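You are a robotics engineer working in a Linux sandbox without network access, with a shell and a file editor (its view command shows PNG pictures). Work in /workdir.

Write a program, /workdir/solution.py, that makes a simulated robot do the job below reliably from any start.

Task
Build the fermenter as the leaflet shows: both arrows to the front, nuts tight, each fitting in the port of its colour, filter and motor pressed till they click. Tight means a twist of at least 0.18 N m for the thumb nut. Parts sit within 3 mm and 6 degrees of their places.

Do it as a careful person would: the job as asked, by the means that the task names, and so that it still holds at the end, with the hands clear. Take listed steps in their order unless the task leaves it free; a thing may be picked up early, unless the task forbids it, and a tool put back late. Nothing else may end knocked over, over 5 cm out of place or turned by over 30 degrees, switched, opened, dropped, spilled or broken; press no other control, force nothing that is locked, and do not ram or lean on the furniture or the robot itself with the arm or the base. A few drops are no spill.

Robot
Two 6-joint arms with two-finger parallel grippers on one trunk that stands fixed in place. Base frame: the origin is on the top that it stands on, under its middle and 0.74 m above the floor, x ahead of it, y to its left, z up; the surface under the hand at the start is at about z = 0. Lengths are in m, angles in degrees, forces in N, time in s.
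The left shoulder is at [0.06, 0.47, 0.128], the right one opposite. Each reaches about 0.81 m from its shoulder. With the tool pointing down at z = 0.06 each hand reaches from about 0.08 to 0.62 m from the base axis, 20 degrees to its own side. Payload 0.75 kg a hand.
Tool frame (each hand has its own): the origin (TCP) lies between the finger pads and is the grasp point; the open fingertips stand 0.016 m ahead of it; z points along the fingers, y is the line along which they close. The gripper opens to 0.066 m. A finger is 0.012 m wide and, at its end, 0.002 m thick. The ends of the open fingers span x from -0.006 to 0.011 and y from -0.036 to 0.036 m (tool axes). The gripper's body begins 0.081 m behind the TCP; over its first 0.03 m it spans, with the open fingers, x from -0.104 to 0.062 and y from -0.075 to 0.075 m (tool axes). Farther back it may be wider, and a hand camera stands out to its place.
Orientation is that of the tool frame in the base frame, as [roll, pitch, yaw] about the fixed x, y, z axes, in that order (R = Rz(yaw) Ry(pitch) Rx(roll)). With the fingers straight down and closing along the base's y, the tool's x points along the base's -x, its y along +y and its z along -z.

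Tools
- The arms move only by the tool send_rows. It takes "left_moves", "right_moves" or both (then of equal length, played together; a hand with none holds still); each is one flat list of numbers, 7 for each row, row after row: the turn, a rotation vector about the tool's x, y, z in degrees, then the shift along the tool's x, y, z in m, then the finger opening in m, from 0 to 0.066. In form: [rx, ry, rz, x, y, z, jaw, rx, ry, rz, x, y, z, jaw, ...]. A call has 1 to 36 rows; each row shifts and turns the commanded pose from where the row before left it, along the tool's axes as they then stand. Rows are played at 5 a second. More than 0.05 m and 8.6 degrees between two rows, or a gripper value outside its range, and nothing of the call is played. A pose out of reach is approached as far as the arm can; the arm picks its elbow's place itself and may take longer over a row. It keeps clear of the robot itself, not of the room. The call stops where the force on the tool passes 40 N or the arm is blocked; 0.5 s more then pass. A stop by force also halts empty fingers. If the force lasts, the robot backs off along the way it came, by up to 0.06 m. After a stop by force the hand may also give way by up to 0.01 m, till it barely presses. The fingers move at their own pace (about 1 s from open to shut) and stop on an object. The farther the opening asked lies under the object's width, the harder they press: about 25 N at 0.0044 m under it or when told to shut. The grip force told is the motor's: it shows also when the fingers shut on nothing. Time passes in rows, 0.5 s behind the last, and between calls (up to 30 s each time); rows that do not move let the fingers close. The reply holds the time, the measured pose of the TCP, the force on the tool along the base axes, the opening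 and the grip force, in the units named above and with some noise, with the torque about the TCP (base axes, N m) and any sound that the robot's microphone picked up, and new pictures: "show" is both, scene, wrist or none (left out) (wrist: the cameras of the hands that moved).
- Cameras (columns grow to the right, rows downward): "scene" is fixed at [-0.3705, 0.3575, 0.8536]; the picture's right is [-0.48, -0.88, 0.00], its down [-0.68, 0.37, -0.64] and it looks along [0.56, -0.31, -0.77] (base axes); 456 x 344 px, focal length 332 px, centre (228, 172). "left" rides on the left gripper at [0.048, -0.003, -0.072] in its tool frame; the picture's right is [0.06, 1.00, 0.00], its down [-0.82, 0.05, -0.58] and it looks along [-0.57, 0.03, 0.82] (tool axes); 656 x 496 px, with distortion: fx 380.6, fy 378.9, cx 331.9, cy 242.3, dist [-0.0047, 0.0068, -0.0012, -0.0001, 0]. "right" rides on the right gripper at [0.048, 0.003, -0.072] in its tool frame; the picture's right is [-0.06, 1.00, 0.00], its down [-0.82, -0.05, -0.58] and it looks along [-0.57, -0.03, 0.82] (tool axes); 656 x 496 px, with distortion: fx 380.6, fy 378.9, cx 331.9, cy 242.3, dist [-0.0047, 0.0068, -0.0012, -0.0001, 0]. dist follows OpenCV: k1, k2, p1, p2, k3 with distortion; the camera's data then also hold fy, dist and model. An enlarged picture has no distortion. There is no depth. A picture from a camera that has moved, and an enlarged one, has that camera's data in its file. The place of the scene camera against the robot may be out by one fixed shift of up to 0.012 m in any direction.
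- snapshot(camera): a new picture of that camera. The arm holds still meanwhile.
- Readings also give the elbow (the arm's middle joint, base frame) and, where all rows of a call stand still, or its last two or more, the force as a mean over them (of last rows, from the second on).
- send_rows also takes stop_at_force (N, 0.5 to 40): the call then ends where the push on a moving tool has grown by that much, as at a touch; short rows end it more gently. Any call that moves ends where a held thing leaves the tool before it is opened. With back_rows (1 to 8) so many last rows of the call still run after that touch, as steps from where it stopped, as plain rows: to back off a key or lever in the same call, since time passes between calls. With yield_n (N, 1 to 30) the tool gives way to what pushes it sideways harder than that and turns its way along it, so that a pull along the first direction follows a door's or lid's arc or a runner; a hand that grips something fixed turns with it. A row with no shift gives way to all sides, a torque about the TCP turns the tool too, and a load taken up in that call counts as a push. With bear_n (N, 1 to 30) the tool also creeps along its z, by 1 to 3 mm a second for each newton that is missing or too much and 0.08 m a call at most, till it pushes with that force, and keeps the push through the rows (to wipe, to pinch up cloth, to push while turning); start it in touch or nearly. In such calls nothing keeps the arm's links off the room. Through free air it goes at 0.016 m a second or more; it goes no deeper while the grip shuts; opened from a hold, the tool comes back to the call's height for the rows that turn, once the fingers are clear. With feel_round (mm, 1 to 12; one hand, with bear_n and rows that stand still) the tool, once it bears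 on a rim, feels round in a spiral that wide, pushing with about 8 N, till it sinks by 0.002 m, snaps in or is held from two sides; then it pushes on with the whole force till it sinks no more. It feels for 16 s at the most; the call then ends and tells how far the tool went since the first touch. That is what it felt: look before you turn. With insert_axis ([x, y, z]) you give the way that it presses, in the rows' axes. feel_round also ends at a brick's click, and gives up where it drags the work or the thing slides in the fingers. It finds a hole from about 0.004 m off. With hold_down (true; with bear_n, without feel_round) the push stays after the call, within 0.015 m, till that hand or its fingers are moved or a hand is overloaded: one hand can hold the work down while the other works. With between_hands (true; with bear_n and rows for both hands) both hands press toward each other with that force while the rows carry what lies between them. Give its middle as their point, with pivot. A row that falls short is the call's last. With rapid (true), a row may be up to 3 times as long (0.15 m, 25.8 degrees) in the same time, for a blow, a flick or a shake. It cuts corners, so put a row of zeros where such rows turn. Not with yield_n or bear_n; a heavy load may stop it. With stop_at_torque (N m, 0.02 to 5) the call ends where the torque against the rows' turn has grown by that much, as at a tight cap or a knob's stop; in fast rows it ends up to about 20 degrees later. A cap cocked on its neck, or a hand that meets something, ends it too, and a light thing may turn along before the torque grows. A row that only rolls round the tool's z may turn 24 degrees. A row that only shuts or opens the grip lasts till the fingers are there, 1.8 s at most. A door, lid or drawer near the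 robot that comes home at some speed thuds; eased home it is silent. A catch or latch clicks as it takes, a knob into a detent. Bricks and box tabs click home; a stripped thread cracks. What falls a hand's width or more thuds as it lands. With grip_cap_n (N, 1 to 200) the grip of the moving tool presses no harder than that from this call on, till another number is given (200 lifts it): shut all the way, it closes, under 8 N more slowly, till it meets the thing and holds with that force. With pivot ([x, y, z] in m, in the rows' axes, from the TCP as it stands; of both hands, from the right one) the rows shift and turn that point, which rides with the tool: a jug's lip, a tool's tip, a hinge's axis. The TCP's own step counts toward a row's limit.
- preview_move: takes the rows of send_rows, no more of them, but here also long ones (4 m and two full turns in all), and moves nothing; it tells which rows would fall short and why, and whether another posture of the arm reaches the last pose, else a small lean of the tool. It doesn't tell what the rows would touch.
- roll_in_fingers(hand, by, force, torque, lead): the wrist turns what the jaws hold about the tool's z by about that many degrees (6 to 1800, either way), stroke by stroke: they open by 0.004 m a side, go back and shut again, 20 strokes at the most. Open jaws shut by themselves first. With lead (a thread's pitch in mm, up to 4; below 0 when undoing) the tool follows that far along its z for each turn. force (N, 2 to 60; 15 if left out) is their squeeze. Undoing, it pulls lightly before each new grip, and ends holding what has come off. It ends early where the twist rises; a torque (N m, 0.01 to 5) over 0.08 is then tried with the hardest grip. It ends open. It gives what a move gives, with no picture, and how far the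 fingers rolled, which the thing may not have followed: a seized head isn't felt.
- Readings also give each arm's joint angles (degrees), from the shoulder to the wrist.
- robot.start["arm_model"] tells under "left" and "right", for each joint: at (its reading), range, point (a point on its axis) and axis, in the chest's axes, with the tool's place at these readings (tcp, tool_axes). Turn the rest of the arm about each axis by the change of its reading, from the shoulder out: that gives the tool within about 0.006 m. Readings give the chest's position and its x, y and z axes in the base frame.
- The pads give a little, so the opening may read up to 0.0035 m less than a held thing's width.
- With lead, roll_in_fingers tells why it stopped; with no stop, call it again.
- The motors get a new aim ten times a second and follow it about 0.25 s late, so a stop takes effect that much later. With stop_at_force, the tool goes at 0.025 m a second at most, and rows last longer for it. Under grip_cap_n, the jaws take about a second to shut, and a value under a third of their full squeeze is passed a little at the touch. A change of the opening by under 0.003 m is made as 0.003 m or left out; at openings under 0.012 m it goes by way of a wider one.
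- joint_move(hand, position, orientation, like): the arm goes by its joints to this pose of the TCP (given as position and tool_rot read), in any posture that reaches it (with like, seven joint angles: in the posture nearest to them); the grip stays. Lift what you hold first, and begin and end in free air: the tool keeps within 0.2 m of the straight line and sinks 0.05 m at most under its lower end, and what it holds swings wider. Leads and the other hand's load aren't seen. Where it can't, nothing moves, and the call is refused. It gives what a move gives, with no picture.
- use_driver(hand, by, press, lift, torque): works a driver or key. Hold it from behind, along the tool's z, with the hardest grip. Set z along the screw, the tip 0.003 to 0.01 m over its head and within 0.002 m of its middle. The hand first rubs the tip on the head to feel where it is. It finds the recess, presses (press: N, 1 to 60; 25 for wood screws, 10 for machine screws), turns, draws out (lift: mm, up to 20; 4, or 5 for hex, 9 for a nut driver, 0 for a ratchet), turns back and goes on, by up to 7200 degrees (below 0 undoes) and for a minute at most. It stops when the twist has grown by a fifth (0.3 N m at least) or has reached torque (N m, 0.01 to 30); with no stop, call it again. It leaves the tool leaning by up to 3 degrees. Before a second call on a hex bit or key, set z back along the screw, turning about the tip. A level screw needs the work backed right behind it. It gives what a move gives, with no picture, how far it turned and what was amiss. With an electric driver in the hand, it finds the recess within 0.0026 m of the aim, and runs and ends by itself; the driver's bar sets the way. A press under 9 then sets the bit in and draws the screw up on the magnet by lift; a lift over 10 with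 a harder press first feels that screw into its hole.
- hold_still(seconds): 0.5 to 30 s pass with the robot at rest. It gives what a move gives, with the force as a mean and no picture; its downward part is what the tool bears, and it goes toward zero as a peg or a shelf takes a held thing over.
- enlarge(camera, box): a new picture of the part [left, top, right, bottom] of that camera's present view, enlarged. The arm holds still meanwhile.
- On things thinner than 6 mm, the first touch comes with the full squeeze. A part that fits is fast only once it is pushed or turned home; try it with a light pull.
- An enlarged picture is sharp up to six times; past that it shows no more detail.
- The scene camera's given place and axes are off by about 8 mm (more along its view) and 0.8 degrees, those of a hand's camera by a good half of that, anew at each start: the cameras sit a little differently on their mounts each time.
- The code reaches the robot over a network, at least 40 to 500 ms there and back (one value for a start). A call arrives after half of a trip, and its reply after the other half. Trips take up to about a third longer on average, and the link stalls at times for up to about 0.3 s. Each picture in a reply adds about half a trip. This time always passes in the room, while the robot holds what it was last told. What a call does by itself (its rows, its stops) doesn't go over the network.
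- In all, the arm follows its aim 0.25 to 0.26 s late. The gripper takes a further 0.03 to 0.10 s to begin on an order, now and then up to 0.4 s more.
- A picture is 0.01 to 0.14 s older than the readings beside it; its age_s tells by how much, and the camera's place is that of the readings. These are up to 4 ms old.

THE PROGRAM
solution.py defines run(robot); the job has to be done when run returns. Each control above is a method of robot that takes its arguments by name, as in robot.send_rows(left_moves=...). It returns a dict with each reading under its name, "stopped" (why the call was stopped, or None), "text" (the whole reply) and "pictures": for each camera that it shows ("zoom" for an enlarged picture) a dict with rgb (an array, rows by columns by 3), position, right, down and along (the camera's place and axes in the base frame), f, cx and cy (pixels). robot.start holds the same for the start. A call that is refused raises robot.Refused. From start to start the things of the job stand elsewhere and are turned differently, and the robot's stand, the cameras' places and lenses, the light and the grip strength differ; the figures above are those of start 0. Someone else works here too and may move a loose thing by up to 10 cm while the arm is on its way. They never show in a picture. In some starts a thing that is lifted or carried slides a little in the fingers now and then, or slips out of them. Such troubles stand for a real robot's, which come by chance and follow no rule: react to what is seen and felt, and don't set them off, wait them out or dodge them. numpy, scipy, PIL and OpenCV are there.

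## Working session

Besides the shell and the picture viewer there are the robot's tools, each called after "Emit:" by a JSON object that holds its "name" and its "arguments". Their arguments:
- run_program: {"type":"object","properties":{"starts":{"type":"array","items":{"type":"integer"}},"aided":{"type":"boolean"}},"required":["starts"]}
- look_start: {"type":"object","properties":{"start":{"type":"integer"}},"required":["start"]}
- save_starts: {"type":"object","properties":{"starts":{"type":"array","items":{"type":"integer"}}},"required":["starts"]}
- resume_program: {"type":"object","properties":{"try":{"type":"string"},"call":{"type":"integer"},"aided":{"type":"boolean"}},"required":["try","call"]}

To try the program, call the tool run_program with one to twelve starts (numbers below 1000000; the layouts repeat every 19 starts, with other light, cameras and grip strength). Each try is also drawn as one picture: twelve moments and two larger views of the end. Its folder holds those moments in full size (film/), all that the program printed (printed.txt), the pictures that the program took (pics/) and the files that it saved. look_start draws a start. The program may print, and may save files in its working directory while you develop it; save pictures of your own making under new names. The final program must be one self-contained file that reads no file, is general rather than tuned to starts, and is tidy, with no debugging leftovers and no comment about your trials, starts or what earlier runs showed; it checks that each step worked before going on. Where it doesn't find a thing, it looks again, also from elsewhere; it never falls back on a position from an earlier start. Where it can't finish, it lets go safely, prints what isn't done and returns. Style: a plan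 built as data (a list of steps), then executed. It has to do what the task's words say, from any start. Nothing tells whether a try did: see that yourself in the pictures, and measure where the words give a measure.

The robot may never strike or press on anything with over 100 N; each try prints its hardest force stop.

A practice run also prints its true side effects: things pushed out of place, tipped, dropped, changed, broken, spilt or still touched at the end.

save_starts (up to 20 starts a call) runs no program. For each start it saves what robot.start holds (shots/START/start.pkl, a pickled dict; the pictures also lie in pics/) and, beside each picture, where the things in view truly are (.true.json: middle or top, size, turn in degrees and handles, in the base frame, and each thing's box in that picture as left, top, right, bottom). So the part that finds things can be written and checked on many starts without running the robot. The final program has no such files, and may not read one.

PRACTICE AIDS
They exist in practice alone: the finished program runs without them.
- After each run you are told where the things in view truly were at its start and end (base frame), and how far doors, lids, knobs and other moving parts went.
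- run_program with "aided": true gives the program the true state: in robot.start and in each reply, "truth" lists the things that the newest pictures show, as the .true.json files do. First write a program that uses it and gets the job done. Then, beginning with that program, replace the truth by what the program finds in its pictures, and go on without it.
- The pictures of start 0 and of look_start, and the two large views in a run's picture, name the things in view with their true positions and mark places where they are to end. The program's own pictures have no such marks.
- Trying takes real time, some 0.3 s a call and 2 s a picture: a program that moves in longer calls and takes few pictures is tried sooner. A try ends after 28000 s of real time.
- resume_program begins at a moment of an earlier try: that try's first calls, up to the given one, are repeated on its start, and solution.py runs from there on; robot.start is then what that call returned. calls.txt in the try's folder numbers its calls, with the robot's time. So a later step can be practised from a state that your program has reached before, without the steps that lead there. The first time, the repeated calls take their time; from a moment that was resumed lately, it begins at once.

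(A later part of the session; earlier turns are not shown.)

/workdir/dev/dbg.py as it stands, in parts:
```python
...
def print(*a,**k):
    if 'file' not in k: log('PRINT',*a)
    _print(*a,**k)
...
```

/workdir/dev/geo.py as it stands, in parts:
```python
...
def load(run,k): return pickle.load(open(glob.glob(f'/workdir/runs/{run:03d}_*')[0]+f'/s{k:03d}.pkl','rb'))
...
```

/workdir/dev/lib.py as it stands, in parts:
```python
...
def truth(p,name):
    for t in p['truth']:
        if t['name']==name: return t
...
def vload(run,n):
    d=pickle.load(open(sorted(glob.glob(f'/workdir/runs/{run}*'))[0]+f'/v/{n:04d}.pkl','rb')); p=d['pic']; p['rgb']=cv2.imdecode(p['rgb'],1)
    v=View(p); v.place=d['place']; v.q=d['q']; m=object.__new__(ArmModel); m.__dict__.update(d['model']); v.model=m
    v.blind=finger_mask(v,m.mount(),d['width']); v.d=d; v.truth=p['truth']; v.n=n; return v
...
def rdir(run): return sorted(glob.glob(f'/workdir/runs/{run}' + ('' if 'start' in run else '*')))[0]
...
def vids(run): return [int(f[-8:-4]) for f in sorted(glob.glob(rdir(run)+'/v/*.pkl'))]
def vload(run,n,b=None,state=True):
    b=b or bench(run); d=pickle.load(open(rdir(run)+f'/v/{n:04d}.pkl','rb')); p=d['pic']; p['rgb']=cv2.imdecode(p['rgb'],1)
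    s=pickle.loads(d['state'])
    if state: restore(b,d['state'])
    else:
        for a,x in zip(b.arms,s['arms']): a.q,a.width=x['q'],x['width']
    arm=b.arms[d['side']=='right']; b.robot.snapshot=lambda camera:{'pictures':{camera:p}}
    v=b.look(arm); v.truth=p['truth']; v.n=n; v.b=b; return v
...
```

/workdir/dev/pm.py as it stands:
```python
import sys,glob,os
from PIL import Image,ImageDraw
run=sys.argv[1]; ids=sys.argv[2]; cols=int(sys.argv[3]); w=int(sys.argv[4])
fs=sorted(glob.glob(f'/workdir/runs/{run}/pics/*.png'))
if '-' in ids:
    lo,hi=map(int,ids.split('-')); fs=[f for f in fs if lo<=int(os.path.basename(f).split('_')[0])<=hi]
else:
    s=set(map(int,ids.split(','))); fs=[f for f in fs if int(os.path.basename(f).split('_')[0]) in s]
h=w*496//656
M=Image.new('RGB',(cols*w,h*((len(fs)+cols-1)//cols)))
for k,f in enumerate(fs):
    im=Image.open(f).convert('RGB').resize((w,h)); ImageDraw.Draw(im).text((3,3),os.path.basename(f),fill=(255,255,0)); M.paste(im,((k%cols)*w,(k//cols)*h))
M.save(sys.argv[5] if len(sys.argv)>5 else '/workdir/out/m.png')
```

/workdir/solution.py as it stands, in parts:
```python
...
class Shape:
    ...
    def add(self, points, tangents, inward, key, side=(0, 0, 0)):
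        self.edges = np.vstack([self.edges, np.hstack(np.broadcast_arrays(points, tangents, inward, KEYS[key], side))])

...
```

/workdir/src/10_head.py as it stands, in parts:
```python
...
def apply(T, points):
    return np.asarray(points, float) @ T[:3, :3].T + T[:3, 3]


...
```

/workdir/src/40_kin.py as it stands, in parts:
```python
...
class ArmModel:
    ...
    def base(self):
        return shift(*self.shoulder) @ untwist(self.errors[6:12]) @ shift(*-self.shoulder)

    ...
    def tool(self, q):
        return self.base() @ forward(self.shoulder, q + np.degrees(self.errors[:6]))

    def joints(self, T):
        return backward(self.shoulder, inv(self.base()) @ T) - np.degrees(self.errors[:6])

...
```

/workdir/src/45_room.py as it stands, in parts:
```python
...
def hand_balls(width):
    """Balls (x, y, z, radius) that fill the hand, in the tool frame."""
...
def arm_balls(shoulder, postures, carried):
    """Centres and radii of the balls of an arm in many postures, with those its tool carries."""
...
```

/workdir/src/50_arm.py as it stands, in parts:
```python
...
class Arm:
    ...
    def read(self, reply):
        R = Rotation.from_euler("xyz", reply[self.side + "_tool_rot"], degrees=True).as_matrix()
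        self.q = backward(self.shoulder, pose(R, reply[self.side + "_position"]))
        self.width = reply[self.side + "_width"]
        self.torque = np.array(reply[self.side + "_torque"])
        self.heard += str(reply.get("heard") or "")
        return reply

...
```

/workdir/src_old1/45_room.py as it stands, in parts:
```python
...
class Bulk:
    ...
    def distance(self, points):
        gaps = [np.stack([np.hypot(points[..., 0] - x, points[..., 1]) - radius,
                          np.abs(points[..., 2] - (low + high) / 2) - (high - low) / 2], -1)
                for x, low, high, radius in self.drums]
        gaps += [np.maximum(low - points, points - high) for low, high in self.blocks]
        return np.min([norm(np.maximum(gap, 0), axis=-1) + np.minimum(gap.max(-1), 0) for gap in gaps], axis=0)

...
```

```bash
cd /workdir && grep -n "STEP\|PRINT\| way \|!!" runs/047_start2/log.txt | cut -c1-220 | head -50; n=$(grep -n "was stopped" runs/047_start2/log.txt | head -1 | cut -d: -f1); sed -n "$((n-14)),$((n+6))p" runs/047_start2/log.txt | cut -c1-260
```

```text
1:0 STEP survey None t=0 real=0
21:35 STEP place plate t=112 real=391
22:35  way plate p[163.8 -47.6 138.1] ax[0. 0.] yaw-89.8 s left tilt -10 1.2s
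64:83 STEP setup first nut t=196 real=567
66:86  way first nut p[312.6 492.6  13.5] ax[40.5 40.5] yaw45.0 T left tilt -50 11.8s
69:92   !! left ['stopped in row 3 (left hand): the force on the tool passed its limit at 41 N (the readings are from after the stop); the commanded pose is now the measured one']
70:93 PRINT setup first nut: the left arm was stopped in row 3 (left hand): the force on the tool passed its limit at 41 N (the readings are from after the stop); the commanded pose is now the measured one
72:97  way first nut p[312.6 492.6  13.5] ax[40.5 40.5] yaw45.0 T left tilt -50 11.9s
82:116  way first nut p[320.  489.5  13.5] ax[ 0.  57.3] yaw90.0 T left tilt -90 11.7s
93:135  way first nut p[320.  500.   17.2] ax[0. 0.] yaw180.0 T left tilt -140 12.3s
105:152 PRINT SET UP first nut
107:156 STEP place first nut t=409 real=860
109:158  way first nut p[320.  489.5  13.5] ax[ 0.  57.3] yaw90.0 T left tilt -140 19.0s
119:176  way first nut p[320.  510.5  13.5] ax[ -0.  -57.3] yaw-90.0 T left tilt 100 13.6s
129:195  way first nut p[320. 500.   0.] ax[0. 0.] yaw0.0 T left tilt 40 14.5s
140:214  way first nut p[163.5  30.4 146.1] ax[0. 0.] yaw-89.8 p left tilt 0 1.6s
153:232 STEP tighten first nut t=621 real=1126
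162:282   !! left ['stopped in row 9 (left hand): the torque grew by the amount asked; the commanded pose is now the measured one']
179:305 STEP setup second nut t=755 real=1319
181:307  way second nut p[312.6 492.6  13.5] ax[40.5 40.5] yaw45.0 T left tilt -50 13.5s
191:326  way second nut p[320.  489.5  13.5] ax[ 0.  57.3] yaw90.0 T left tilt -90 12.4s
203:353  way second nut p[320.  500.   17.2] ax[0. 0.] yaw180.0 T left tilt -140 12.5s
215:371 PRINT SET UP second nut
217:375 STEP place second nut t=943 real=1585
219:377  way second nut p[320.  489.5  13.5] ax[ 0.  57.3] yaw90.0 T left tilt -140 12.4s
229:396  way second nut p[320.  510.5  13.5] ax[ -0.  -57.3] yaw-90.0 T left tilt 100 12.7s
239:418  way second nut p[320. 500.   0.] ax[0. 0.] yaw0.0 T left tilt 40 12.5s
250:438  way second nut p[ 164.7 -125.9  147. ] ax[-0.  0.] yaw-89.3 p left tilt 30 1.3s
266:462 STEP tighten second nut t=1170 real=1863
275:519   !! right ['stopped in row 2 (right hand): the torque grew by the amount asked; the commanded pose is now the measured one']
74     fol tip[ 0.1  0.2 25.4] ax[0.1 0. ] yaw-0.1 F[4.8, -20.5, 1.0] w0.0257
75     fol tip[ 0.1  0.2 13.8] ax[0.1 0. ] yaw0.0 F[3.4, -20.1, 0.6] w0.0257
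76     fol tip[-0.7  0.5  3. ] ax[-0.1 -0.1] yaw0.1 F[4.7, -19.1, -0.3] w0.0257
77     fol tip[0.3 0.5 0.6] ax[-0.4 -0.2] yaw0.2 F[1.6, -5.8, 2.3] w0.0257
78     pre tip[0.7 0.5 0.4] ax[-0.6 -0.1] yaw0.2 F[3.2, -13.8, 9.3] w0.0256
78  lowered True
83   fit r stand 77/101 p[163.1 -47.9  -0.3] ax[0.1 0. ] yaw-89.6 d [-0.7 -0.3 -0.4] ERR[-4.9  2.1 -0.3] true[0.168, -0.05, 0.079] y-90 t0
83   fit r plate 369/399 p[163.9 -47.7 138.5] ax[-0.1 -0. ] yaw-89.7 d [ 0.1 -0.1  0.4] ERR[-4.1  2.3  0.5] true[0.168, -0.05, 0.155] y-90 t0
83 STEP setup first nut t=196 real=567
86   locate first nut  86:67/76 p[154.2 284.4   0.6] ax[-0. -0.] yaw0.0 mark None ERR[-5.8  2.4  0.2] true[0.16, 0.282, 0.009] y-53 t0
86  way first nut p[312.6 492.6  13.5] ax[40.5 40.5] yaw45.0 T left tilt -50 11.8s
88   fit l first nut 94/100 p[153.9 283.7   0.3] ax[-0. -0.] yaw0.1 d [-0.3 -0.8 -0.2] ERR[-6.1  1.7 -0.1] true[0.16, 0.282, 0.009] y-53 t0
90   fit l first nut 92/102 p[153.9 284.    0. ] ax[-0.1 -0. ] yaw0.1 d [ 0.   0.3 -0.3] ERR[-6.1  2.  -0.4] true[0.16, 0.282, 0.009] y-53 t0
92   !! left ['stopped in row 3 (left hand): the force on the tool passed its limit at 41 N (the readings are from after the stop); the commanded pose is now the measured one']
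93 PRINT setup first nut: the left arm was stopped in row 3 (left hand): the force on the tool passed its limit at 41 N (the readings are from after the stop); the commanded pose is now the measured one
97   locate first nut  97:69/77 p[153.9 284.5   0.6] ax[ 0. -0.] yaw0.0 mark None ERR[-6.1  2.5  0.2] true[0.16, 0.282, 0.009] y-53 t0
97  way first nut p[312.6 492.6  13.5] ax[40.5 40.5] yaw45.0 T left tilt -50 11.9s
99   fit l first nut 94/99 p[154.2 283.4   0.1] ax[0.1 0. ] yaw0.0 d [ 0.2 -1.  -0.4] ERR[-5.8  1.4 -0.3] true[0.16, 0.282, 0.009] y-53 t0
101   fit l first nut 101/102 p[154.3 283.5  -0.1] ax[0.1 0. ] yaw0.0 d [ 0.1  0.1 -0.2] ERR[-5.7  1.5 -0.5] true[0.16, 0.282, 0.009] y-53 t0
103   closed 0.0257 29.1
107   hand l first nut 69/74 [ 0.  -0.1 -0.   0.   0.9 -0.4] ax [40.5 40.5] ERR[-6.5  1.8  0.4] true[0.325, 0.499, 0.045] y135 t89 before ERR[-6.   0.9  0.2] tr
```

```bash
cd /workdir && sed -n 87,104p runs/047_start2/calls.log | cut -c1-330
```

```text
87 send_rows {'left_moves': 30} {'position': [0.1068, 0.2251, 0.053], 'tool_rot': [178.3, 47.9, -130.5], 'contact_force': [2.4, 6.9, 0.7], 'torque': [-0.23, 0.14, -0.01], 'width': 0.0656, 'grasp_force': 0.0} None []
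88 snapshot {'camera': 'left'} {} None []
89 send_rows {'left_moves': 6} {'position': [0.1394, 0.2646, 0.0298], 'tool_rot': [179.3, 49.3, -129.7], 'contact_force': [-1.9, -5.7, -2.4], 'torque': [0.19, -0.1, 0.1], 'width': 0.0656, 'grasp_force': 0.0} None []
90 snapshot {'camera': 'left'} {} None []
91 send_rows {'left_moves': 5} {'position': [0.1463, 0.2673, 0.0215], 'tool_rot': [-175.7, 48.0, -125.7], 'contact_force': [-8.0, -8.1, 19.6], 'torque': [-1.37, -0.46, -0.53], 'width': 0.0426, 'grasp_force': 0.1} None []
92 send_rows {'left_moves': 3} {'position': [0.1472, 0.2679, 0.0218], 'tool_rot': [-175.4, 48.1, -125.5], 'contact_force': [-0.3, -1.5, 1.6], 'torque': [0.15, -0.06, 0.11], 'width': 0.0426, 'grasp_force': 0.1} stopped in row 3 (left hand): the force on the tool passed its limit at 41 N (the readings are from after the stop); the
93 send_rows {'left_moves': 8} {'position': [0.1474, 0.2682, 0.0223], 'tool_rot': [-176.1, 48.2, -126.2], 'contact_force': [-4.6, 1.1, 9.7], 'torque': [-1.17, -0.17, -0.43], 'width': 0.0426, 'grasp_force': 0.1} None []
94 send_rows {'left_moves': 1, 'grip_cap_n': 200} {'position': [0.1486, 0.2684, 0.0222], 'tool_rot': [-176.2, 48.1, -126.1], 'contact_force': [-4.2, -4.6, 10.0], 'mean force': [-5.09, -2.28, 9.37], 'torque': [-0.81, -0.31, -0.29], 'width': 0.0546, 'grasp_force': 0.1} None []
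95 send_rows {'left_moves': 8} {'position': [0.152, 0.2739, 0.0687], 'tool_rot': [179.2, 48.8, -130.3], 'contact_force': [-0.4, -0.8, -6.4], 'torque': [-0.24, 0.01, -0.12], 'width': 0.0546, 'grasp_force': 0.1} None []
96 send_rows {'left_moves': 29} {'position': [0.1454, 0.3038, 0.0922], 'tool_rot': [-179.2, 0.5, 120.3], 'contact_force': [2.2, -5.7, 1.0], 'torque': [0.27, 0.08, -0.03], 'width': 0.0656, 'grasp_force': 0.0} None []
97 snapshot {'camera': 'left'} {} None []
98 send_rows {'left_moves': 33} {'position': [0.2356, 0.2785, 0.0563], 'tool_rot': [177.5, 49.4, -1.1], 'contact_force': [-6.6, 4.2, 1.8], 'torque': [0.0, -0.17, 0.01], 'width': 0.0656, 'grasp_force': 0.0} None []
99 snapshot {'camera': 'left'} {} None []
100 send_rows {'left_moves': 6} {'position': [0.1831, 0.2779, 0.0313], 'tool_rot': [178.6, 50.3, -0.1], 'contact_force': [6.9, -3.7, -5.0], 'torque': [0.12, 0.21, -0.16], 'width': 0.0656, 'grasp_force': 0.0} None []
101 snapshot {'camera': 'left'} {} None []
102 send_rows {'left_moves': 5} {'position': [0.1668, 0.2768, 0.0192], 'tool_rot': [178.0, 49.8, -0.5], 'contact_force': [2.0, -0.5, 2.3], 'torque': [0.11, 0.21, -0.11], 'width': 0.0426, 'grasp_force': 0.1} None []
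103 send_rows {'left_moves': 1, 'grip_cap_n': 200} {'position': [0.1671, 0.2766, 0.0189], 'tool_rot': [178.0, 49.7, -0.5], 'contact_force': [3.4, -0.6, 3.5], 'mean force': [2.82, -1.08, 2.62], 'torque': [0.09, 0.22, -0.12], 'width': 0.0257, 'grasp_force': 29.1} None []
104 send_rows {'left_moves': 7} {'position': [0.1672, 0.2759, 0.0573], 'tool_rot': [177.7, 49.8, -0.6], 'contact_force': [0.3, 0.6, -8.0], 'torque': [-0.11, -0.26, 0.11], 'width': 0.0257, 'grasp_force': 28.8} None []
```

```bash
cd /workdir && cat src/45_room.py | sed -n 1,75p; sed -n 1,60p src/40_kin.py; cat dev/lib.py
```

```text
# ------------------------------------------------------- the hand and the room

OPEN = 0.066
PAD = np.array([0, 0, 0.008])  # the middle of the pads' touch, in the tool frame
TILTS, SPINS = np.arange(-150, 151, 10), np.arange(0, 360, 10)
ROUGH_HAND = np.array([(0, 0, -0.02, 0.055), (0, 0, -0.095, 0.08), (-0.085, 0, -0.12, 0.04), (0, 0, -0.16, 0.045)])
# Points of the hand, each with the distance that it must keep from its shoulder's axis.
OFF_SHOULDER = [(0, 0, 0, 0.128), (0, 0, -0.093, 0.138), (0, -0.075, -0.093, 0.122), (0, 0.075, -0.093, 0.122)]
FINGER_EDGE = np.array([[0.0135, 0.0188, -0.015], [0.0086, 0.0019, 0.016], [0.0086, 0, 0.016],
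                        [-0.001, 0, 0.016], [-0.024, 0.0065, -0.035]])


def finger_edge(width, side):
    """A finger's outline as the hand's own camera sees it, in the tool frame."""
    return (FINGER_EDGE + width / 2 * Y) * (1, side, 1)


def finger_shape(width):
    shape = Shape()
    for side in (-1, 1):
        edge = finger_edge(width, side)
        for a, b, inward, n in zip(edge, edge[1:], (-side * Y, -X, side * Y, side * Y), (24, 2, 12, 24)):
            shape.add(a + np.outer((np.arange(n) + 0.5) / n, b - a), unit(b - a), inward, "dark")
    return shape


def finger_mask(view, mount, width):
    """The pixels that the fingers and their carriages cover."""
    mask = np.zeros(view.blind.shape, np.uint8)
    for side in (-1, 1):
        edge = view.project(apply(inv(mount), finger_edge(width, side)))
        carriage = edge[0] + (edge[1] - edge[0]) * 0.05
        root = edge[3] + (edge[4] - edge[3]) * 3
        border = side * 10 * view.size[0]
        outline = [(border, carriage[1]), carriage, *edge[1:], root, (border, root[1])]
        cv2.fillPoly(mask, [np.rint(outline).astype(np.int32)], 1)
    return cv2.dilate(mask, np.ones((9, 9))) > 0


def hand_solid(width):
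    """The hand as it blocks the other camera's view, in the tool frame."""
    blocks = [((-0.045, -0.075, -0.2), (0.065, 0.075, -0.075))]
    for low, high, back, front, thick in ((-0.006, 0.0115, 0.005, 0.016, 0.006), (-0.015, 0.017, -0.015, 0.005, 0.019),
                                          (-0.029, 0.026, -0.08, -0.015, 0.028)):
        for y in (width / 2, -width / 2 - thick):
            blocks.append(((low, y, back), (high, y + thick, front)))
    return Solid(blocks=blocks)


def hand_balls(width):
    """Balls (x, y, z, radius) that fill the hand, in the tool frame."""
    balls = [(0.052, 0, -0.08, 0.015), (-0.095, 0, -0.119, 0.03), (-0.06, 0, -0.13, 0.024),
             (-0.005, 0, -0.135, 0.04), (0, 0, -0.175, 0.04)]
    balls += [(x, y, -0.093, 0.018) for x in (-0.027, 0.010) for y in np.linspace(-0.06, 0.06, 7)]
    for back in (-0.0148, -0.011, -0.006, 0, 0.008, 0.018, 0.03, 0.043, 0.056, 0.069):
        half = np.interp(back, [-0.016, 0.042, 0.075], [0.001, 0.0123, 0.014])
        low = np.interp(back, [-0.016, 0.035, 0.056], [-0.001, -0.024, -0.029])
        high = np.interp(back, [-0.016, 0.048], [0.0086, 0.0255])
        balls += [(x, side * (width / 2 + half), -back, half)
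                  for x in np.linspace(low + half, high - half, 3) for side in (-1, 1)]
    return np.array(balls)


def arm_balls(shoulder, postures, carried):
    """Centres and radii of the balls of an arm in many postures, with those its tool carries."""
    elbow, wrist, _, T = links(shoulder, postures)
    along = np.linspace(0.2, 1, 5)[:, None]
    centres = np.concatenate([shoulder + along * (elbow - shoulder)[:, None],
                              elbow[:, None] + along * (wrist - elbow)[:, None],
                              carried[:, :3] @ np.swapaxes(T[:, :3, :3], 1, 2) + T[:, None, :3, 3]], axis=1)
    return centres, np.r_[np.full(10, 0.045), carried[:, 3]]


def resting_poses(bulk):
    """The poses in which a turned solid can rest on a level top, with its axis leaning toward x."""
# ---------------------------------------------------------------- kinematics
# Joints: waist, shoulder, elbow, forearm roll, wrist pitch, wrist roll.

UPPER_ARM, FOREARM, HAND, UPPER_ARM_SET = 0.30594, 0.3, 0.1997, 78.69
JOINT_LOW = np.array([-170, -100, 35, -120, 15, -170])
JOINT_HIGH = np.array([170, 66, 158, 120, 122, 170])


def euler(order, *angles):
    return Rotation.from_euler(order, np.stack(angles, -1), degrees=True).as_matrix()


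def links(shoulder, q):
    """Elbow, wrist, the forearm's axes and the tool pose, for one posture or many."""
    q = np.asarray(q, float).T
    forearm = euler("ZY", q[0], q[1] + q[2] - 90)
    elbow = shoulder + UPPER_ARM * euler("ZY", q[0], q[1] - UPPER_ARM_SET)[..., 0]
    wrist = elbow + FOREARM * forearm[..., 0]
    T = np.zeros(q.shape[1:] + (4, 4))
    T[..., :3, :3] = forearm @ euler("XYX", *q[3:]) @ ry(90)
    T[..., :3, 3], T[..., 3, 3] = wrist + HAND * T[..., :3, 2], 1
    return elbow, wrist, forearm, T


def forward(shoulder, q):
    return links(shoulder, q)[3]


def backward(shoulder, T):
    """The joints for one tool pose or many; out of reach, the elbow comes out straight."""
    wrist = T[..., :3, 3] - HAND * T[..., :3, 2] - shoulder
    span = np.clip(norm(wrist, axis=-1), 0.02, UPPER_ARM + FOREARM - 1e-6)
    waist = np.degrees(np.arctan2(wrist[..., 1], wrist[..., 0]))
    rise = np.degrees(np.arctan2(wrist[..., 2], norm(wrist[..., :2], axis=-1)))
    upper = rise + np.degrees(np.arccos((UPPER_ARM ** 2 + span ** 2 - FOREARM ** 2) / (2 * UPPER_ARM * span)))
    lower = rise - np.degrees(np.arccos((FOREARM ** 2 + span ** 2 - UPPER_ARM ** 2) / (2 * FOREARM * span)))
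    hand = np.swapaxes(euler("ZY", waist, -lower), -1, -2) @ T[..., :3, :3] @ ry(-90)
    arm = np.stack([waist, UPPER_ARM_SET - upper, 90 - UPPER_ARM_SET + upper - lower], -1)
    return np.concatenate([arm, Rotation.from_matrix(hand).as_euler("XYX", degrees=True)], -1)


def joint_twists(shoulder, q):
    """The twist in the base frame for a radian of each joint, as columns."""
    elbow, wrist, forearm, T = links(shoulder, q)
    axes = np.array([Z, forearm[:, 1], forearm[:, 1], forearm[:, 0], (forearm @ rx(q[3]))[:, 1], T[:3, 2]])
    return np.c_[axes, np.cross([shoulder, shoulder, elbow, wrist, wrist, wrist], axes)].T


class ArmModel:
    """Turns an arm's readings into true poses, by errors that Calibration estimates."""

    # Spreads of the errors: six joint offsets, a twist of the base, a twist of the camera.
    SPREAD = np.r_[np.radians([0.7, 0.3, 0.4, 2.2, 2.5, 2.2, 0.3, 0.3, 0.01]), 0.007, 0.004, 0.002,
                   np.radians([0.35, 0.35, 0.35]), 0.004, 0.004, 0.004]

    def __init__(self, shoulder, mount):
        self.shoulder, self.nominal_mount, self.errors = shoulder, mount, np.zeros(18)

    def base(self):
        return shift(*self.shoulder) @ untwist(self.errors[6:12]) @ shift(*-self.shoulder)
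import sys,pickle,glob,os,time
sys.path.insert(0,'/workdir/dev')
for f in sorted(glob.glob('/workdir/src/*.py')): exec(compile(open(f).read(),f,'exec'))
from mm import mont
np.set_printoptions(linewidth=200,suppress=True)
def load(d,k): return pickle.load(open(f'/workdir/runs/{d}/s{k:03d}.pkl','rb'))
def darkfingers(v):
    dark=(v.lab[...,0]<30).astype(np.uint8); n,l=cv2.connectedComponents(dark)
    m=np.isin(l,[x for x in (l[270,10],l[280,645],l[470,60],l[470,610]) if x>0]).astype(np.uint8)
    v.blind=cv2.dilate(m,np.ones((9,9)))>0
def draw(v,shape,T,im=None,sc=1):
    im=cv2.resize(v.rgb[:,:,::-1],None,fx=sc,fy=sc,interpolation=cv2.INTER_CUBIC) if im is None else im
    p,px,n,k=v.samples(shape,T)
    if len(p)==0: return im
    off,st=nearest_edges(v,px,n,k,1)
    for q,o,s in zip(px,off,st): cv2.circle(im,tuple(np.rint(((q+.5)*sc-.5)*16).astype(int)),16,(0,255,0) if abs(o)<.9 and s>.2 else (0,0,255),-1,cv2.LINE_AA,4)
    return im
def crop(v,shape,T,size=480,text=None):
    p,px,n,k=v.samples(shape,T)
    if len(p)<2: px=np.array([[0,0],v.size])
    lo=px.min(0)-20; hi=px.max(0)+20; c=(lo+hi)/2; h=(hi-lo).max()/2; sc=size/2/h
    im=draw(v,shape,T,sc=sc); im=cv2.getRectSubPix(im,(size,size),tuple((c*sc).tolist()))
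    if text: cv2.putText(im,text,(4,16),0,0.55,(255,0,255),2)
    return im
def truth(p,name):
    for t in p['truth']:
        if t['name']==name: return t
import types
def vload(run,n):
    d=pickle.load(open(sorted(glob.glob(f'/workdir/runs/{run}*'))[0]+f'/v/{n:04d}.pkl','rb')); p=d['pic']; p['rgb']=cv2.imdecode(p['rgb'],1)
    v=View(p); v.place=d['place']; v.q=d['q']; m=object.__new__(ArmModel); m.__dict__.update(d['model']); v.model=m
    v.blind=finger_mask(v,m.mount(),d['width']); v.d=d; v.truth=p['truth']; v.n=n; return v
_d=open('/workdir/dev/dbg.py').read()
for _a,_b in (('def fmt','def patch'),('NAMES =','@patch(Bench,\'fit\')'),('def state_of','_perform=')): exec(_d[_d.index(_a):_d.index(_b)])
SPY=types.SimpleNamespace(last_truth=None)
def rdir(run): return sorted(glob.glob(f'/workdir/runs/{run}' + ('' if 'start' in run else '*')))[0]
def bench(run): return Builder(types.SimpleNamespace(start=pickle.load(open(rdir(run)+'/start.pkl','rb'))))
def vids(run): return [int(f[-8:-4]) for f in sorted(glob.glob(rdir(run)+'/v/*.pkl'))]
def vload(run,n,b=None,state=True):
    b=b or bench(run); d=pickle.load(open(rdir(run)+f'/v/{n:04d}.pkl','rb')); p=d['pic']; p['rgb']=cv2.imdecode(p['rgb'],1)
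    s=pickle.loads(d['state'])
    if state: restore(b,d['state'])
    else:
        for a,x in zip(b.arms,s['arms']): a.q,a.width=x['q'],x['width']
    arm=b.arms[d['side']=='right']; b.robot.snapshot=lambda camera:{'pictures':{camera:p}}
    v=b.look(arm); v.truth=p['truth']; v.n=n; v.b=b; return v
import json
def truth_bench(k):
    b=Builder(types.SimpleNamespace(start=pickle.load(open(f'/workdir/shots/{k}/start.pkl','rb'))))
    ts={}
    for f in glob.glob(f'/workdir/shots/{k}/pics/*.true.json'):
        for t in json.load(open(f))['things']:
            if t not in ts.setdefault(t['name'],[]) and not any(o['centre']==t['centre'] for o in ts[t['name']]): ts[t['name']].append(t)
    for n,th in b.things.items():
        if th in b.stock or NAMES[n] not in ts: continue
        t=ts[NAMES[n]][-(n=='second nut')]
        th.T=pose(rz(t['yaw']),(*t['centre'][:2],0))
        if n=='motor': th.T=pose(rz(t['yaw'])@ry(90),t['centre'])@shift(z=-0.0415)
    if b.things['stand'].T is None: b.things['stand'].T=pose(rz(-90),(0.168,-0.05,0))
    for p in b.stock: p.T=b.things['holder'].T@shift(*SLOTS[p.name],HOLDER_TOP)
    b.ts=ts
    for t in b.things.values(): t.lost=t.T is None
    return b
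def show(c):
    for t,row in zip(TILTS,c):
        if np.isfinite(row).any(): print(f'{t:4d}',''.join('.' if not np.isfinite(x) else str(min(9,int(x))) for x in row))
def scatter(series,w=520,h=380,title=''):
    im=np.full((h,w,3),255,np.uint8); P=np.vstack([np.c_[x,y] for x,y in series]); lo,hi=np.percentile(P,0.1,0),np.percentile(P,99.9,0); pad=(hi-lo)*0.05+1e-9; lo-=pad; hi+=pad
    to=lambda p:np.c_[45+(p[:,0]-lo[0])/(hi-lo)[0]*(w-55),h-22-(p[:,1]-lo[1])/(hi-lo)[1]*(h-35)].astype(int)
    for k in (0,1):
        st=10**np.floor(np.log10((hi-lo)[k]/4)); st*=[m for m in(1,2,5,10) if (hi-lo)[k]/st/m<9][0]
        for v in np.arange(np.ceil(lo[k]/st)*st,hi[k],st):
            a,b=lo.copy(),hi.copy(); a[k]=b[k]=v; a,b=to(np.array([a,b])); cv2.line(im,a,b,(215,215,215))
            cv2.putText(im,f'{round(v,6):g}',(a[0]-12,h-6) if k==0 else (2,a[1]+4),0,0.4,(0,0,0))
    for i,(x,y) in enumerate(series):
        c=cv2.cvtColor(np.uint8([[[i*47%180,255,200]]]),cv2.COLOR_HSV2BGR)[0,0].tolist()
        for p in to(np.c_[x,y]): cv2.circle(im,p,2,c,-1)
    cv2.putText(im,title,(60,12),0,0.45,(0,0,0)); return im
def joints(run):
    f=open(rdir(run)+'/joints.pkl','rb'); J=[]
    while True:
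        try: J.append(pickle.load(f))
        except EOFError: return J
import re
def calls(run):
    """per send: n, side, aim, q, part, rows, lowering, tau, dq, daim"""
    C={int(l.split()[0]):l for l in open(rdir(run)+'/calls.log')}; out=[]; last={}
    for n,side,aim,q,part,rows,low,_ in joints(run):
        d=eval(re.search(r"\{'position.*?\}",C[n])[0]); F=np.array(d['contact_force']); p=forward(np.zeros(3),q)[:3,3]
        tau=-joint_twists(np.zeros(3),q).T@np.r_[np.array(d['torque'])+np.cross(p,F),F]
        l=last.get(side,(q,aim,tau)); last[side]=(q,aim,tau)
        out.append(types.SimpleNamespace(n=n,side=side,aim=aim,q=q,part=part,rows=rows,low=low,tau=tau,dq=q-l[0],daim=aim-l[1],dtau=tau-l[2],F=F,w=d['width'],lag=aim-q))
    return out
```

```bash
cd /workdir && cat > /tmp/j.py <<'EOF'
import pickle,numpy as np
np.set_printoptions(linewidth=200,suppress=True,precision=1)
f=open('/workdir/runs/047_start2/joints.pkl','rb')
while 1:
    try: r=pickle.load(f)
    except EOFError: break
    if 86<=r[0]<=104: print(r[0],r[1],r[3],r[2]-r[3],r[-1])
EOF
python /tmp/j.py; python dev/pm.py runs/047_start2 86-99 3 500; ls runs/047_start2 runs/047_start2/film
```

```text
87 left [ -97.1   17.7  116.4   22.6   89.4 -156.7] [-0.3 -0.1 -0.8  0.4  0.7 -0.4] [2.4, 6.9, 0.7]
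89 left [ -92.7   16.4  126.4   26.8   81.5 -158.3] [ 0.2 -1.  -0.1  0.3  0.3 -0. ] [-1.9, -5.7, -2.4]
91 left [ -92.2   16.1  128.6   28.8   77.8 -161.9] [ 1.8  0.7  0.7 -0.2 -0.1  3. ] [-8.0, -8.1, 19.6]
92 left [ -92.2   16.   128.8   29.    77.8 -162.1] [0. 0. 0. 0. 0. 0.] [-0.3, -1.5, 1.6]
93 left [ -92.1   16.   128.7   29.    77.9 -161.5] [ 1.6  0.5  0.3 -0.4 -0.1  2.6] [-4.6, 1.1, 9.7]
94 left [ -91.8   15.9  128.7   29.    77.8 -161.3] [ 1.3  0.5  0.3 -0.4 -0.   2.4] [-4.2, -4.6, 10.0]
95 left [ -90.6    8.5  127.4   28.1   86.3 -153.5] [ 0.1 -0.6 -0.4 -0.   0.2  0.2] [-0.4, -0.8, -6.4]
96 left [-62.  -27.6 143.2  -0.9  63.8  -1.9] [ 0.1 -0.5 -0.  -0.5 -0.7  0.3] [2.2, -5.7, 1.0]
98 left [-29.6  19.5 113.5 -23.6  91.7 159.5] [-0.1 -0.3 -0.6 -0.2  0.3 -0.2] [-6.6, 4.2, 1.8]
100 left [-34.1  17.9 124.1 -27.   83.2 159.9] [-0.2 -1.4  0.1 -0.4 -0.2 -0.1] [6.9, -3.7, -5.0]
102 left [-35.9  17.9 127.5 -28.6  79.1 160.8] [-0.2 -0.4  0.1 -0.3 -0.2 -0.1] [2.0, -0.5, 2.3]
103 left [-35.9  18.  127.4 -28.6  79.  160.8] [-0.2 -0.4  0.1 -0.3 -0.1 -0.1] [3.4, -0.6, 3.5]
104 left [-35.8  11.8 126.3 -28.3  85.4 157.4] [-0.2 -1.4 -0.6 -0.   0.3 -0.2] [0.3, 0.6, -8.0]
runs/047_start2:
calls.log
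calls.txt
film
film.png
joints.pkl
log.txt
pics
printed.txt
solution.py
start.pkl
state
v

runs/047_start2/film:
00_0s.png
01_70s.png
02_97s.png
03_143s.png
04_205s.png
05_326s.png
06_419s.png
07_585s.png
08_807s.png
09_1087s.png
10_1208s.png
11_1372s.pngTraceback (most recent call last):
    fh = fp.fileno()
         ^^^^^^^^^
AttributeError: '_idat' object has no attribute 'fileno'

During handling of the above exception, another exception occurred:

Traceback (most recent call last):
  File "/workdir/dev/pm.py", line 13, in <module>
    M.save(sys.argv[5] if len(sys.argv)>5 else '/workdir/out/m.png')
    ~~~~~~^^^^^^^^^^^^^^^^^^^^^^^^^^^^^^^^^^^^^^^^^^^^^^^^^^^^^^^^^^
ValueError: cannot write empty image
```

```bash
cd /workdir && cat > /tmp/k.py <<'EOF'
exec(open('/workdir/dev/lib.py').read())
from PIL import Image
ims=[cv2.imread(f'/workdir/runs/047_start2/v/{n:04d}.jpg') for n in (86,88,97,99)]
cv2.imwrite('/workdir/out/m.png',np.vstack([np.hstack(ims[:2]),np.hstack(ims[2:])]))
for n in vids('047_start2'):
    d=pickle.load(open(rdir('047_start2')+f'/v/{n:04d}.pkl','rb'))
    t=truth(d['pic'],'stirrer shaft')
    if t and n<130: print(n,t['centre'],t['yaw'],t['tilt'])
v=vload('047_start2',90); b=v.b; arm=b.arms[0]
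q=np.array([-92.2,16.1,128.6,28.8,77.8,-161.9])
c,r=arm_balls(arm.shoulder,(q+np.degrees(arm.model.errors[:6]))[None],hand_balls(0.0426)); c=apply(arm.model.base(),c)[0]
for t in [*b.things.values(),*b.fixtures]:
    if t.T is None: continue
    g=t.bulk.distance(apply(inv(t.T),c))-r; i=np.argmin(g); print(t.name,round(g[i],4),c[i].round(3),i)
i=np.argsort(c[:,2]-r)[:8]; print((c[:,2]-r)[i].round(4),hand_balls(0.0426)[i-10].round(3))
print(arm.tool().round(3)); print(apply(arm.tool(),hand_balls(.04)[:5,:3]).round(3))
EOF
python /tmp/k.py; sed -n 112,160p src/45_room.py
```

```text
3 [0.214, 0.162, 0.073] 39.0 0
5 [0.214, 0.162, 0.073] 39.0 0
7 [0.214, 0.162, 0.073] 39.0 0
9 [0.214, 0.162, 0.073] 39.0 0
12 [0.214, 0.162, 0.073] 39.0 0
14 [0.214, 0.162, 0.073] 39.0 0
16 [0.214, 0.162, 0.073] 39.0 0
18 [0.214, 0.162, 0.073] 39.0 0
20 [0.214, 0.162, 0.073] 39.0 0
22 [0.214, 0.162, 0.073] 39.0 0
24 [0.214, 0.162, 0.073] 39.0 0
26 [0.214, 0.162, 0.073] 39.0 0
29 [0.214, 0.162, 0.073] 39.0 0
31 [0.214, 0.162, 0.073] 39.0 0
33 [0.214, 0.162, 0.073] 39.0 0
35 [0.214, 0.162, 0.073] 39.0 0
37 [0.214, 0.162, 0.073] 39.0 0
39 [0.214, 0.162, 0.073] 39.0 0
48 [0.214, 0.162, 0.073] 39.0 0
49 [0.214, 0.162, 0.073] 39.0 0
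68 [0.214, 0.162, 0.073] 39.0 0
69 [0.214, 0.162, 0.073] 39.0 0
83 [0.214, 0.162, 0.073] 39.0 0
86 [0.13, 0.194, 0.073] 40.0 0
88 [0.155, 0.167, 0.073] 39.0 0
90 [0.168, 0.169, 0.073] 36.0 0
97 [0.175, 0.17, 0.073] 36.0 0
99 [0.175, 0.17, 0.073] 36.0 0
101 [0.175, 0.17, 0.073] 36.0 0
107 [0.175, 0.17, 0.073] 36.0 0
116 [0.175, 0.17, 0.073] 36.0 0
118 [0.175, 0.17, 0.073] 36.0 0
120 [0.175, 0.17, 0.073] 36.0 0
126 [0.175, 0.17, 0.073] 36.0 0
stand 0.1166 [0.14  0.174 0.081] 22
holder 0.3594 [0.043 0.159 0.155] 9
leaflet 0.227 [0.171 0.263 0.016] 29
shaft 0.0308 [0.14  0.174 0.081] 22
plate 0.1161 [0.043 0.159 0.155] 9
motor 0.3544 [0.043 0.159 0.155] 9
first nut 0.0045 [0.137 0.292 0.013] 30
second nut 0.0279 [0.171 0.263 0.016] 29
red 0.501 [0.043 0.159 0.155] 9
blue 0.4482 [0.043 0.159 0.155] 9
green 0.3811 [0.043 0.159 0.155] 9
yellow 0.435 [0.043 0.159 0.155] 9
filter 0.487 [0.043 0.159 0.155] 9
condenser 0.3939 [0.043 0.159 0.155] 9
trunk 0.0801 [0.043 0.159 0.155] 9
bounds 0.1175 [0.048 0.251 0.073] 28
foot -0.0222 [0.055 0.442 0.183] 0
foot 0.4949 [0.043 0.159 0.155] 9
[0.0056 0.0071 0.0084 0.0086 0.0091 0.01   0.0106 0.0114] [[ 0.008  0.023  0.015  0.001]
 [ 0.008  0.023  0.011  0.002]
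 [ 0.008 -0.023  0.015  0.001]
 [ 0.004  0.023  0.015  0.001]
 [ 0.008  0.024  0.006  0.003]
 [ 0.008 -0.023  0.011  0.002]
 [ 0.003  0.023  0.011  0.002]
 [ 0.004 -0.023  0.015  0.001]]
[[-0.408 -0.766  0.497  0.139]
 [-0.492  0.643  0.587  0.267]
 [-0.769 -0.005 -0.639  0.032]
 [ 0.     0.     0.     1.   ]]
[[0.078 0.194 0.043]
 [0.119 0.244 0.181]
 [0.099 0.22  0.161]
 [0.074 0.19  0.122]
 [0.052 0.164 0.144]]


def turned(*drums):
    """A solid of drums (low, high, radius) on one axis."""
    return Solid([(*AXIS, *drum) for drum in drums])


def fitting(name):
    drums = dict(condenser=[(0, 0.060, 0.0114), (0.060, 0.074, 0.005)],
                 filter=[(0, 0.014, 0.007), (0.014, FILTER_TOP, 0.0125), (FILTER_TOP, 0.035, 0.003)]
                 ).get(name, [(0, CAP_TOP, 0.01), (CAP_TOP, 0.040, 0.003)])
    hold, radius = dict(condenser=(0.044, 0.0114), filter=(0.0155, 0.0125)).get(name, (0.016, 0.01))
    if name in RODS:
        drums.append((-RODS[name][0], 0, RODS[name][1]))
    return Thing(name, fitting_shape(name), turned(*drums), hold, radius)


def fixtures(shoulders):
    """The robot's trunk and feet, and the bounds of the bench, along which other people's things stand."""
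    pole = [(0.016 - 0.3 * z, 0, z, z + 0.05, 0.03) for z in np.arange(0.1, 0.6, 0.05)]
    trunk = Solid([(*AXIS, 0, 0.1, 0.052), *pole])
    foot = turned((0, 0.025, 0.105), (0, 0.09, 0.075), (0, 0.16, 0.055))
    bounds = Solid(blocks=[((0.6, -1, 0), (1, 1, 1)), ((0.51, -1, 0), (1, 1, 0.11)), ((-1, -1, 0), (-0.08, 1, 0.03)),
                           ((-1, 0.66, 0), (1, 1, 1)), ((-1, -1, 0), (1, -0.66, 1))])
    return [Thing("trunk", None, trunk, T=pose()), Thing("bounds", None, bounds, T=pose()),
            *(Thing("foot", None, foot, T=shift(*shoulder[:2])) for shoulder in shoulders)]


def inventory():
    stand, plate = turned((0, RIM, 0.06)), turned((0, PLATE_TOP, 0.06), (PLATE_TOP, BOSS_TOP, 0.013))
    stand.blocks.append(((-0.095, -0.083, 0), (0.095, 0.08, 0.03)))
    for x in (-STUD_OUT, STUD_OUT):
        stand.drums += [(x, 0, 0, RIM, 0.011), (x, 0, RIM, STUD_TOP, 0.003)]
        plate.drums.append((x, 0, 0, PLATE_TOP, 0.015))
    shaft = turned((0, 0.006, 0.047), (0, 0.07, 0.022), (0.07, SHAFT_TOP, 0.005))
    nut = turned((0, 0.006, 0.007), (0.006, NUT_TOP, 0.0135))
    board = [((-0.21, -0.105 + 0.14 * k / 8, 0), (0.21, 0.1, 0.27 * (k + 1) / 8)) for k in range(8)]
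    things = [
        Thing("stand", stand_shape(), stand),
        Thing("holder", holder_shape(SLOTS), Solid(blocks=[((-0.085, -0.055, 0), (0.085, 0.055, HOLDER_TOP))])),
        Thing("leaflet", leaflet_shape(), Solid(blocks=board)),
        Thing("shaft", shaft_shape(), shaft, 0.12, 0.005),
        Thing("plate", plate_shape(), plate, 0.021, 0.013),
        Thing("motor", motor_shape(), turned((0, MOTOR_TOP, 0.018), (MOTOR_TOP, 0.083, 0.006)), 0.058, 0.018),
        *(Thing(name, nut_shape(), nut, 0.013, 0.0135) for name in NUTS),
        *map(fitting, SLOTS)]
    return {thing.name: thing for thing in things}
```

View /workdir/out/m.png

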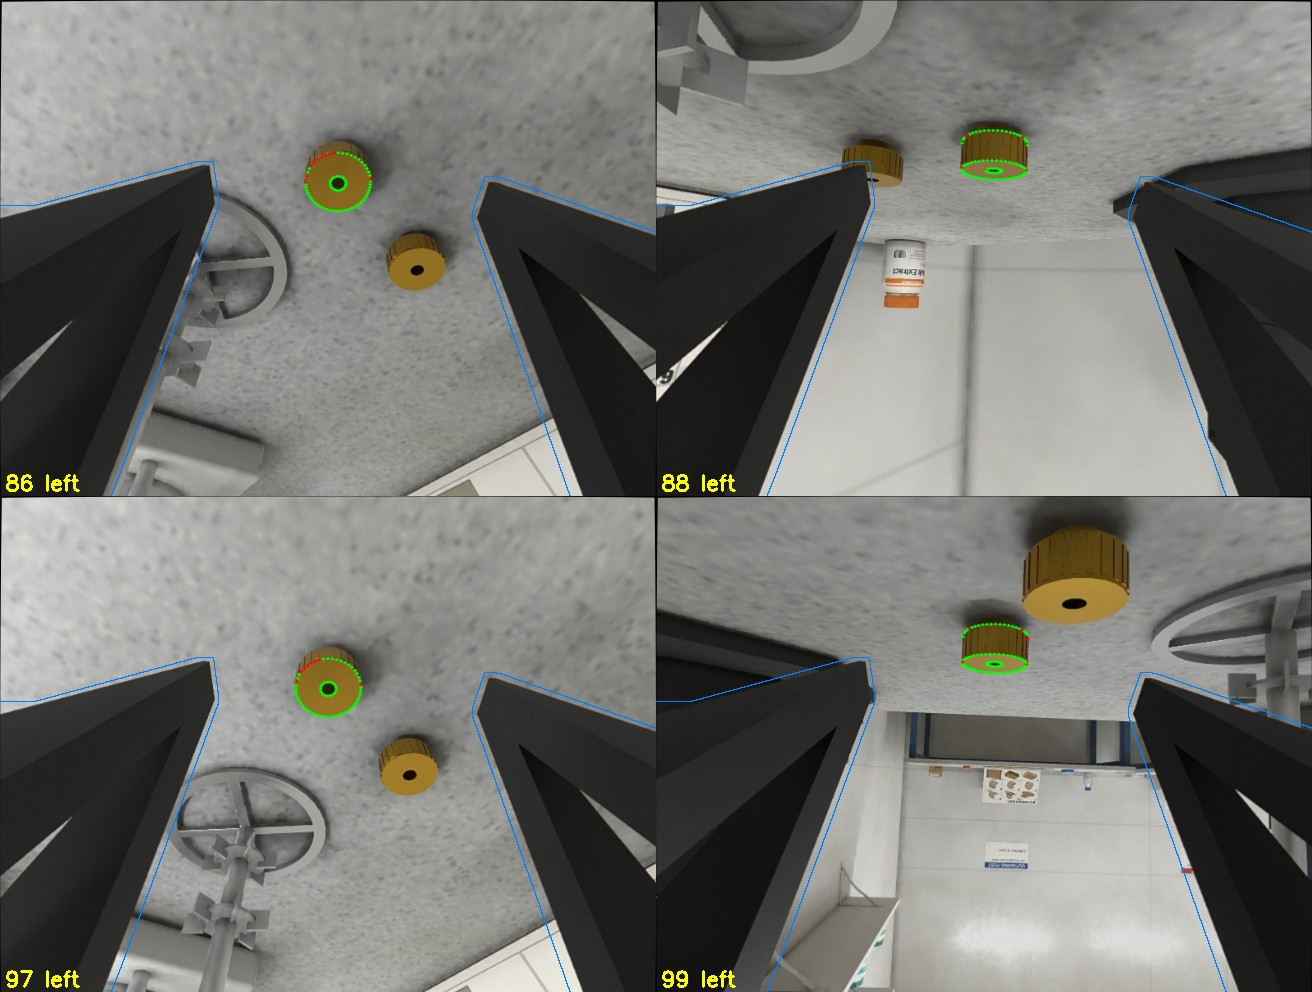

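```bash
cd /workdir && cat src/*.py > solution.py && python - <<'EOF'
import ast,re,collections
src=open('solution.py').read()
t=ast.parse(src)
names=collections.Counter(re.findall(r'[A-Za-z_]\w*',src))
defs=set()
for n in ast.walk(t):
    if isinstance(n,(ast.FunctionDef,ast.ClassDef)): defs.add(n.name)
    elif isinstance(n,ast.Name) and isinstance(n.ctx,ast.Store): defs.add(n.id)
    elif isinstance(n,ast.alias): defs.add((n.asname or n.name).split('.')[0])
    elif isinstance(n,ast.Attribute) and isinstance(n.ctx,ast.Store): defs.add(n.attr)
print('unused',[d for d in defs if names[d]<2])
print('long',[i for i,l in enumerate(src.split('\n'),1) if len(l)>120])
print(re.findall(r'.*(?:truth|open\(|pickle|DEV|TODO|trial).*',src))
import solution
EOF
cp -r src src_old8
```

```text
unused ['run']
long []
[]
```

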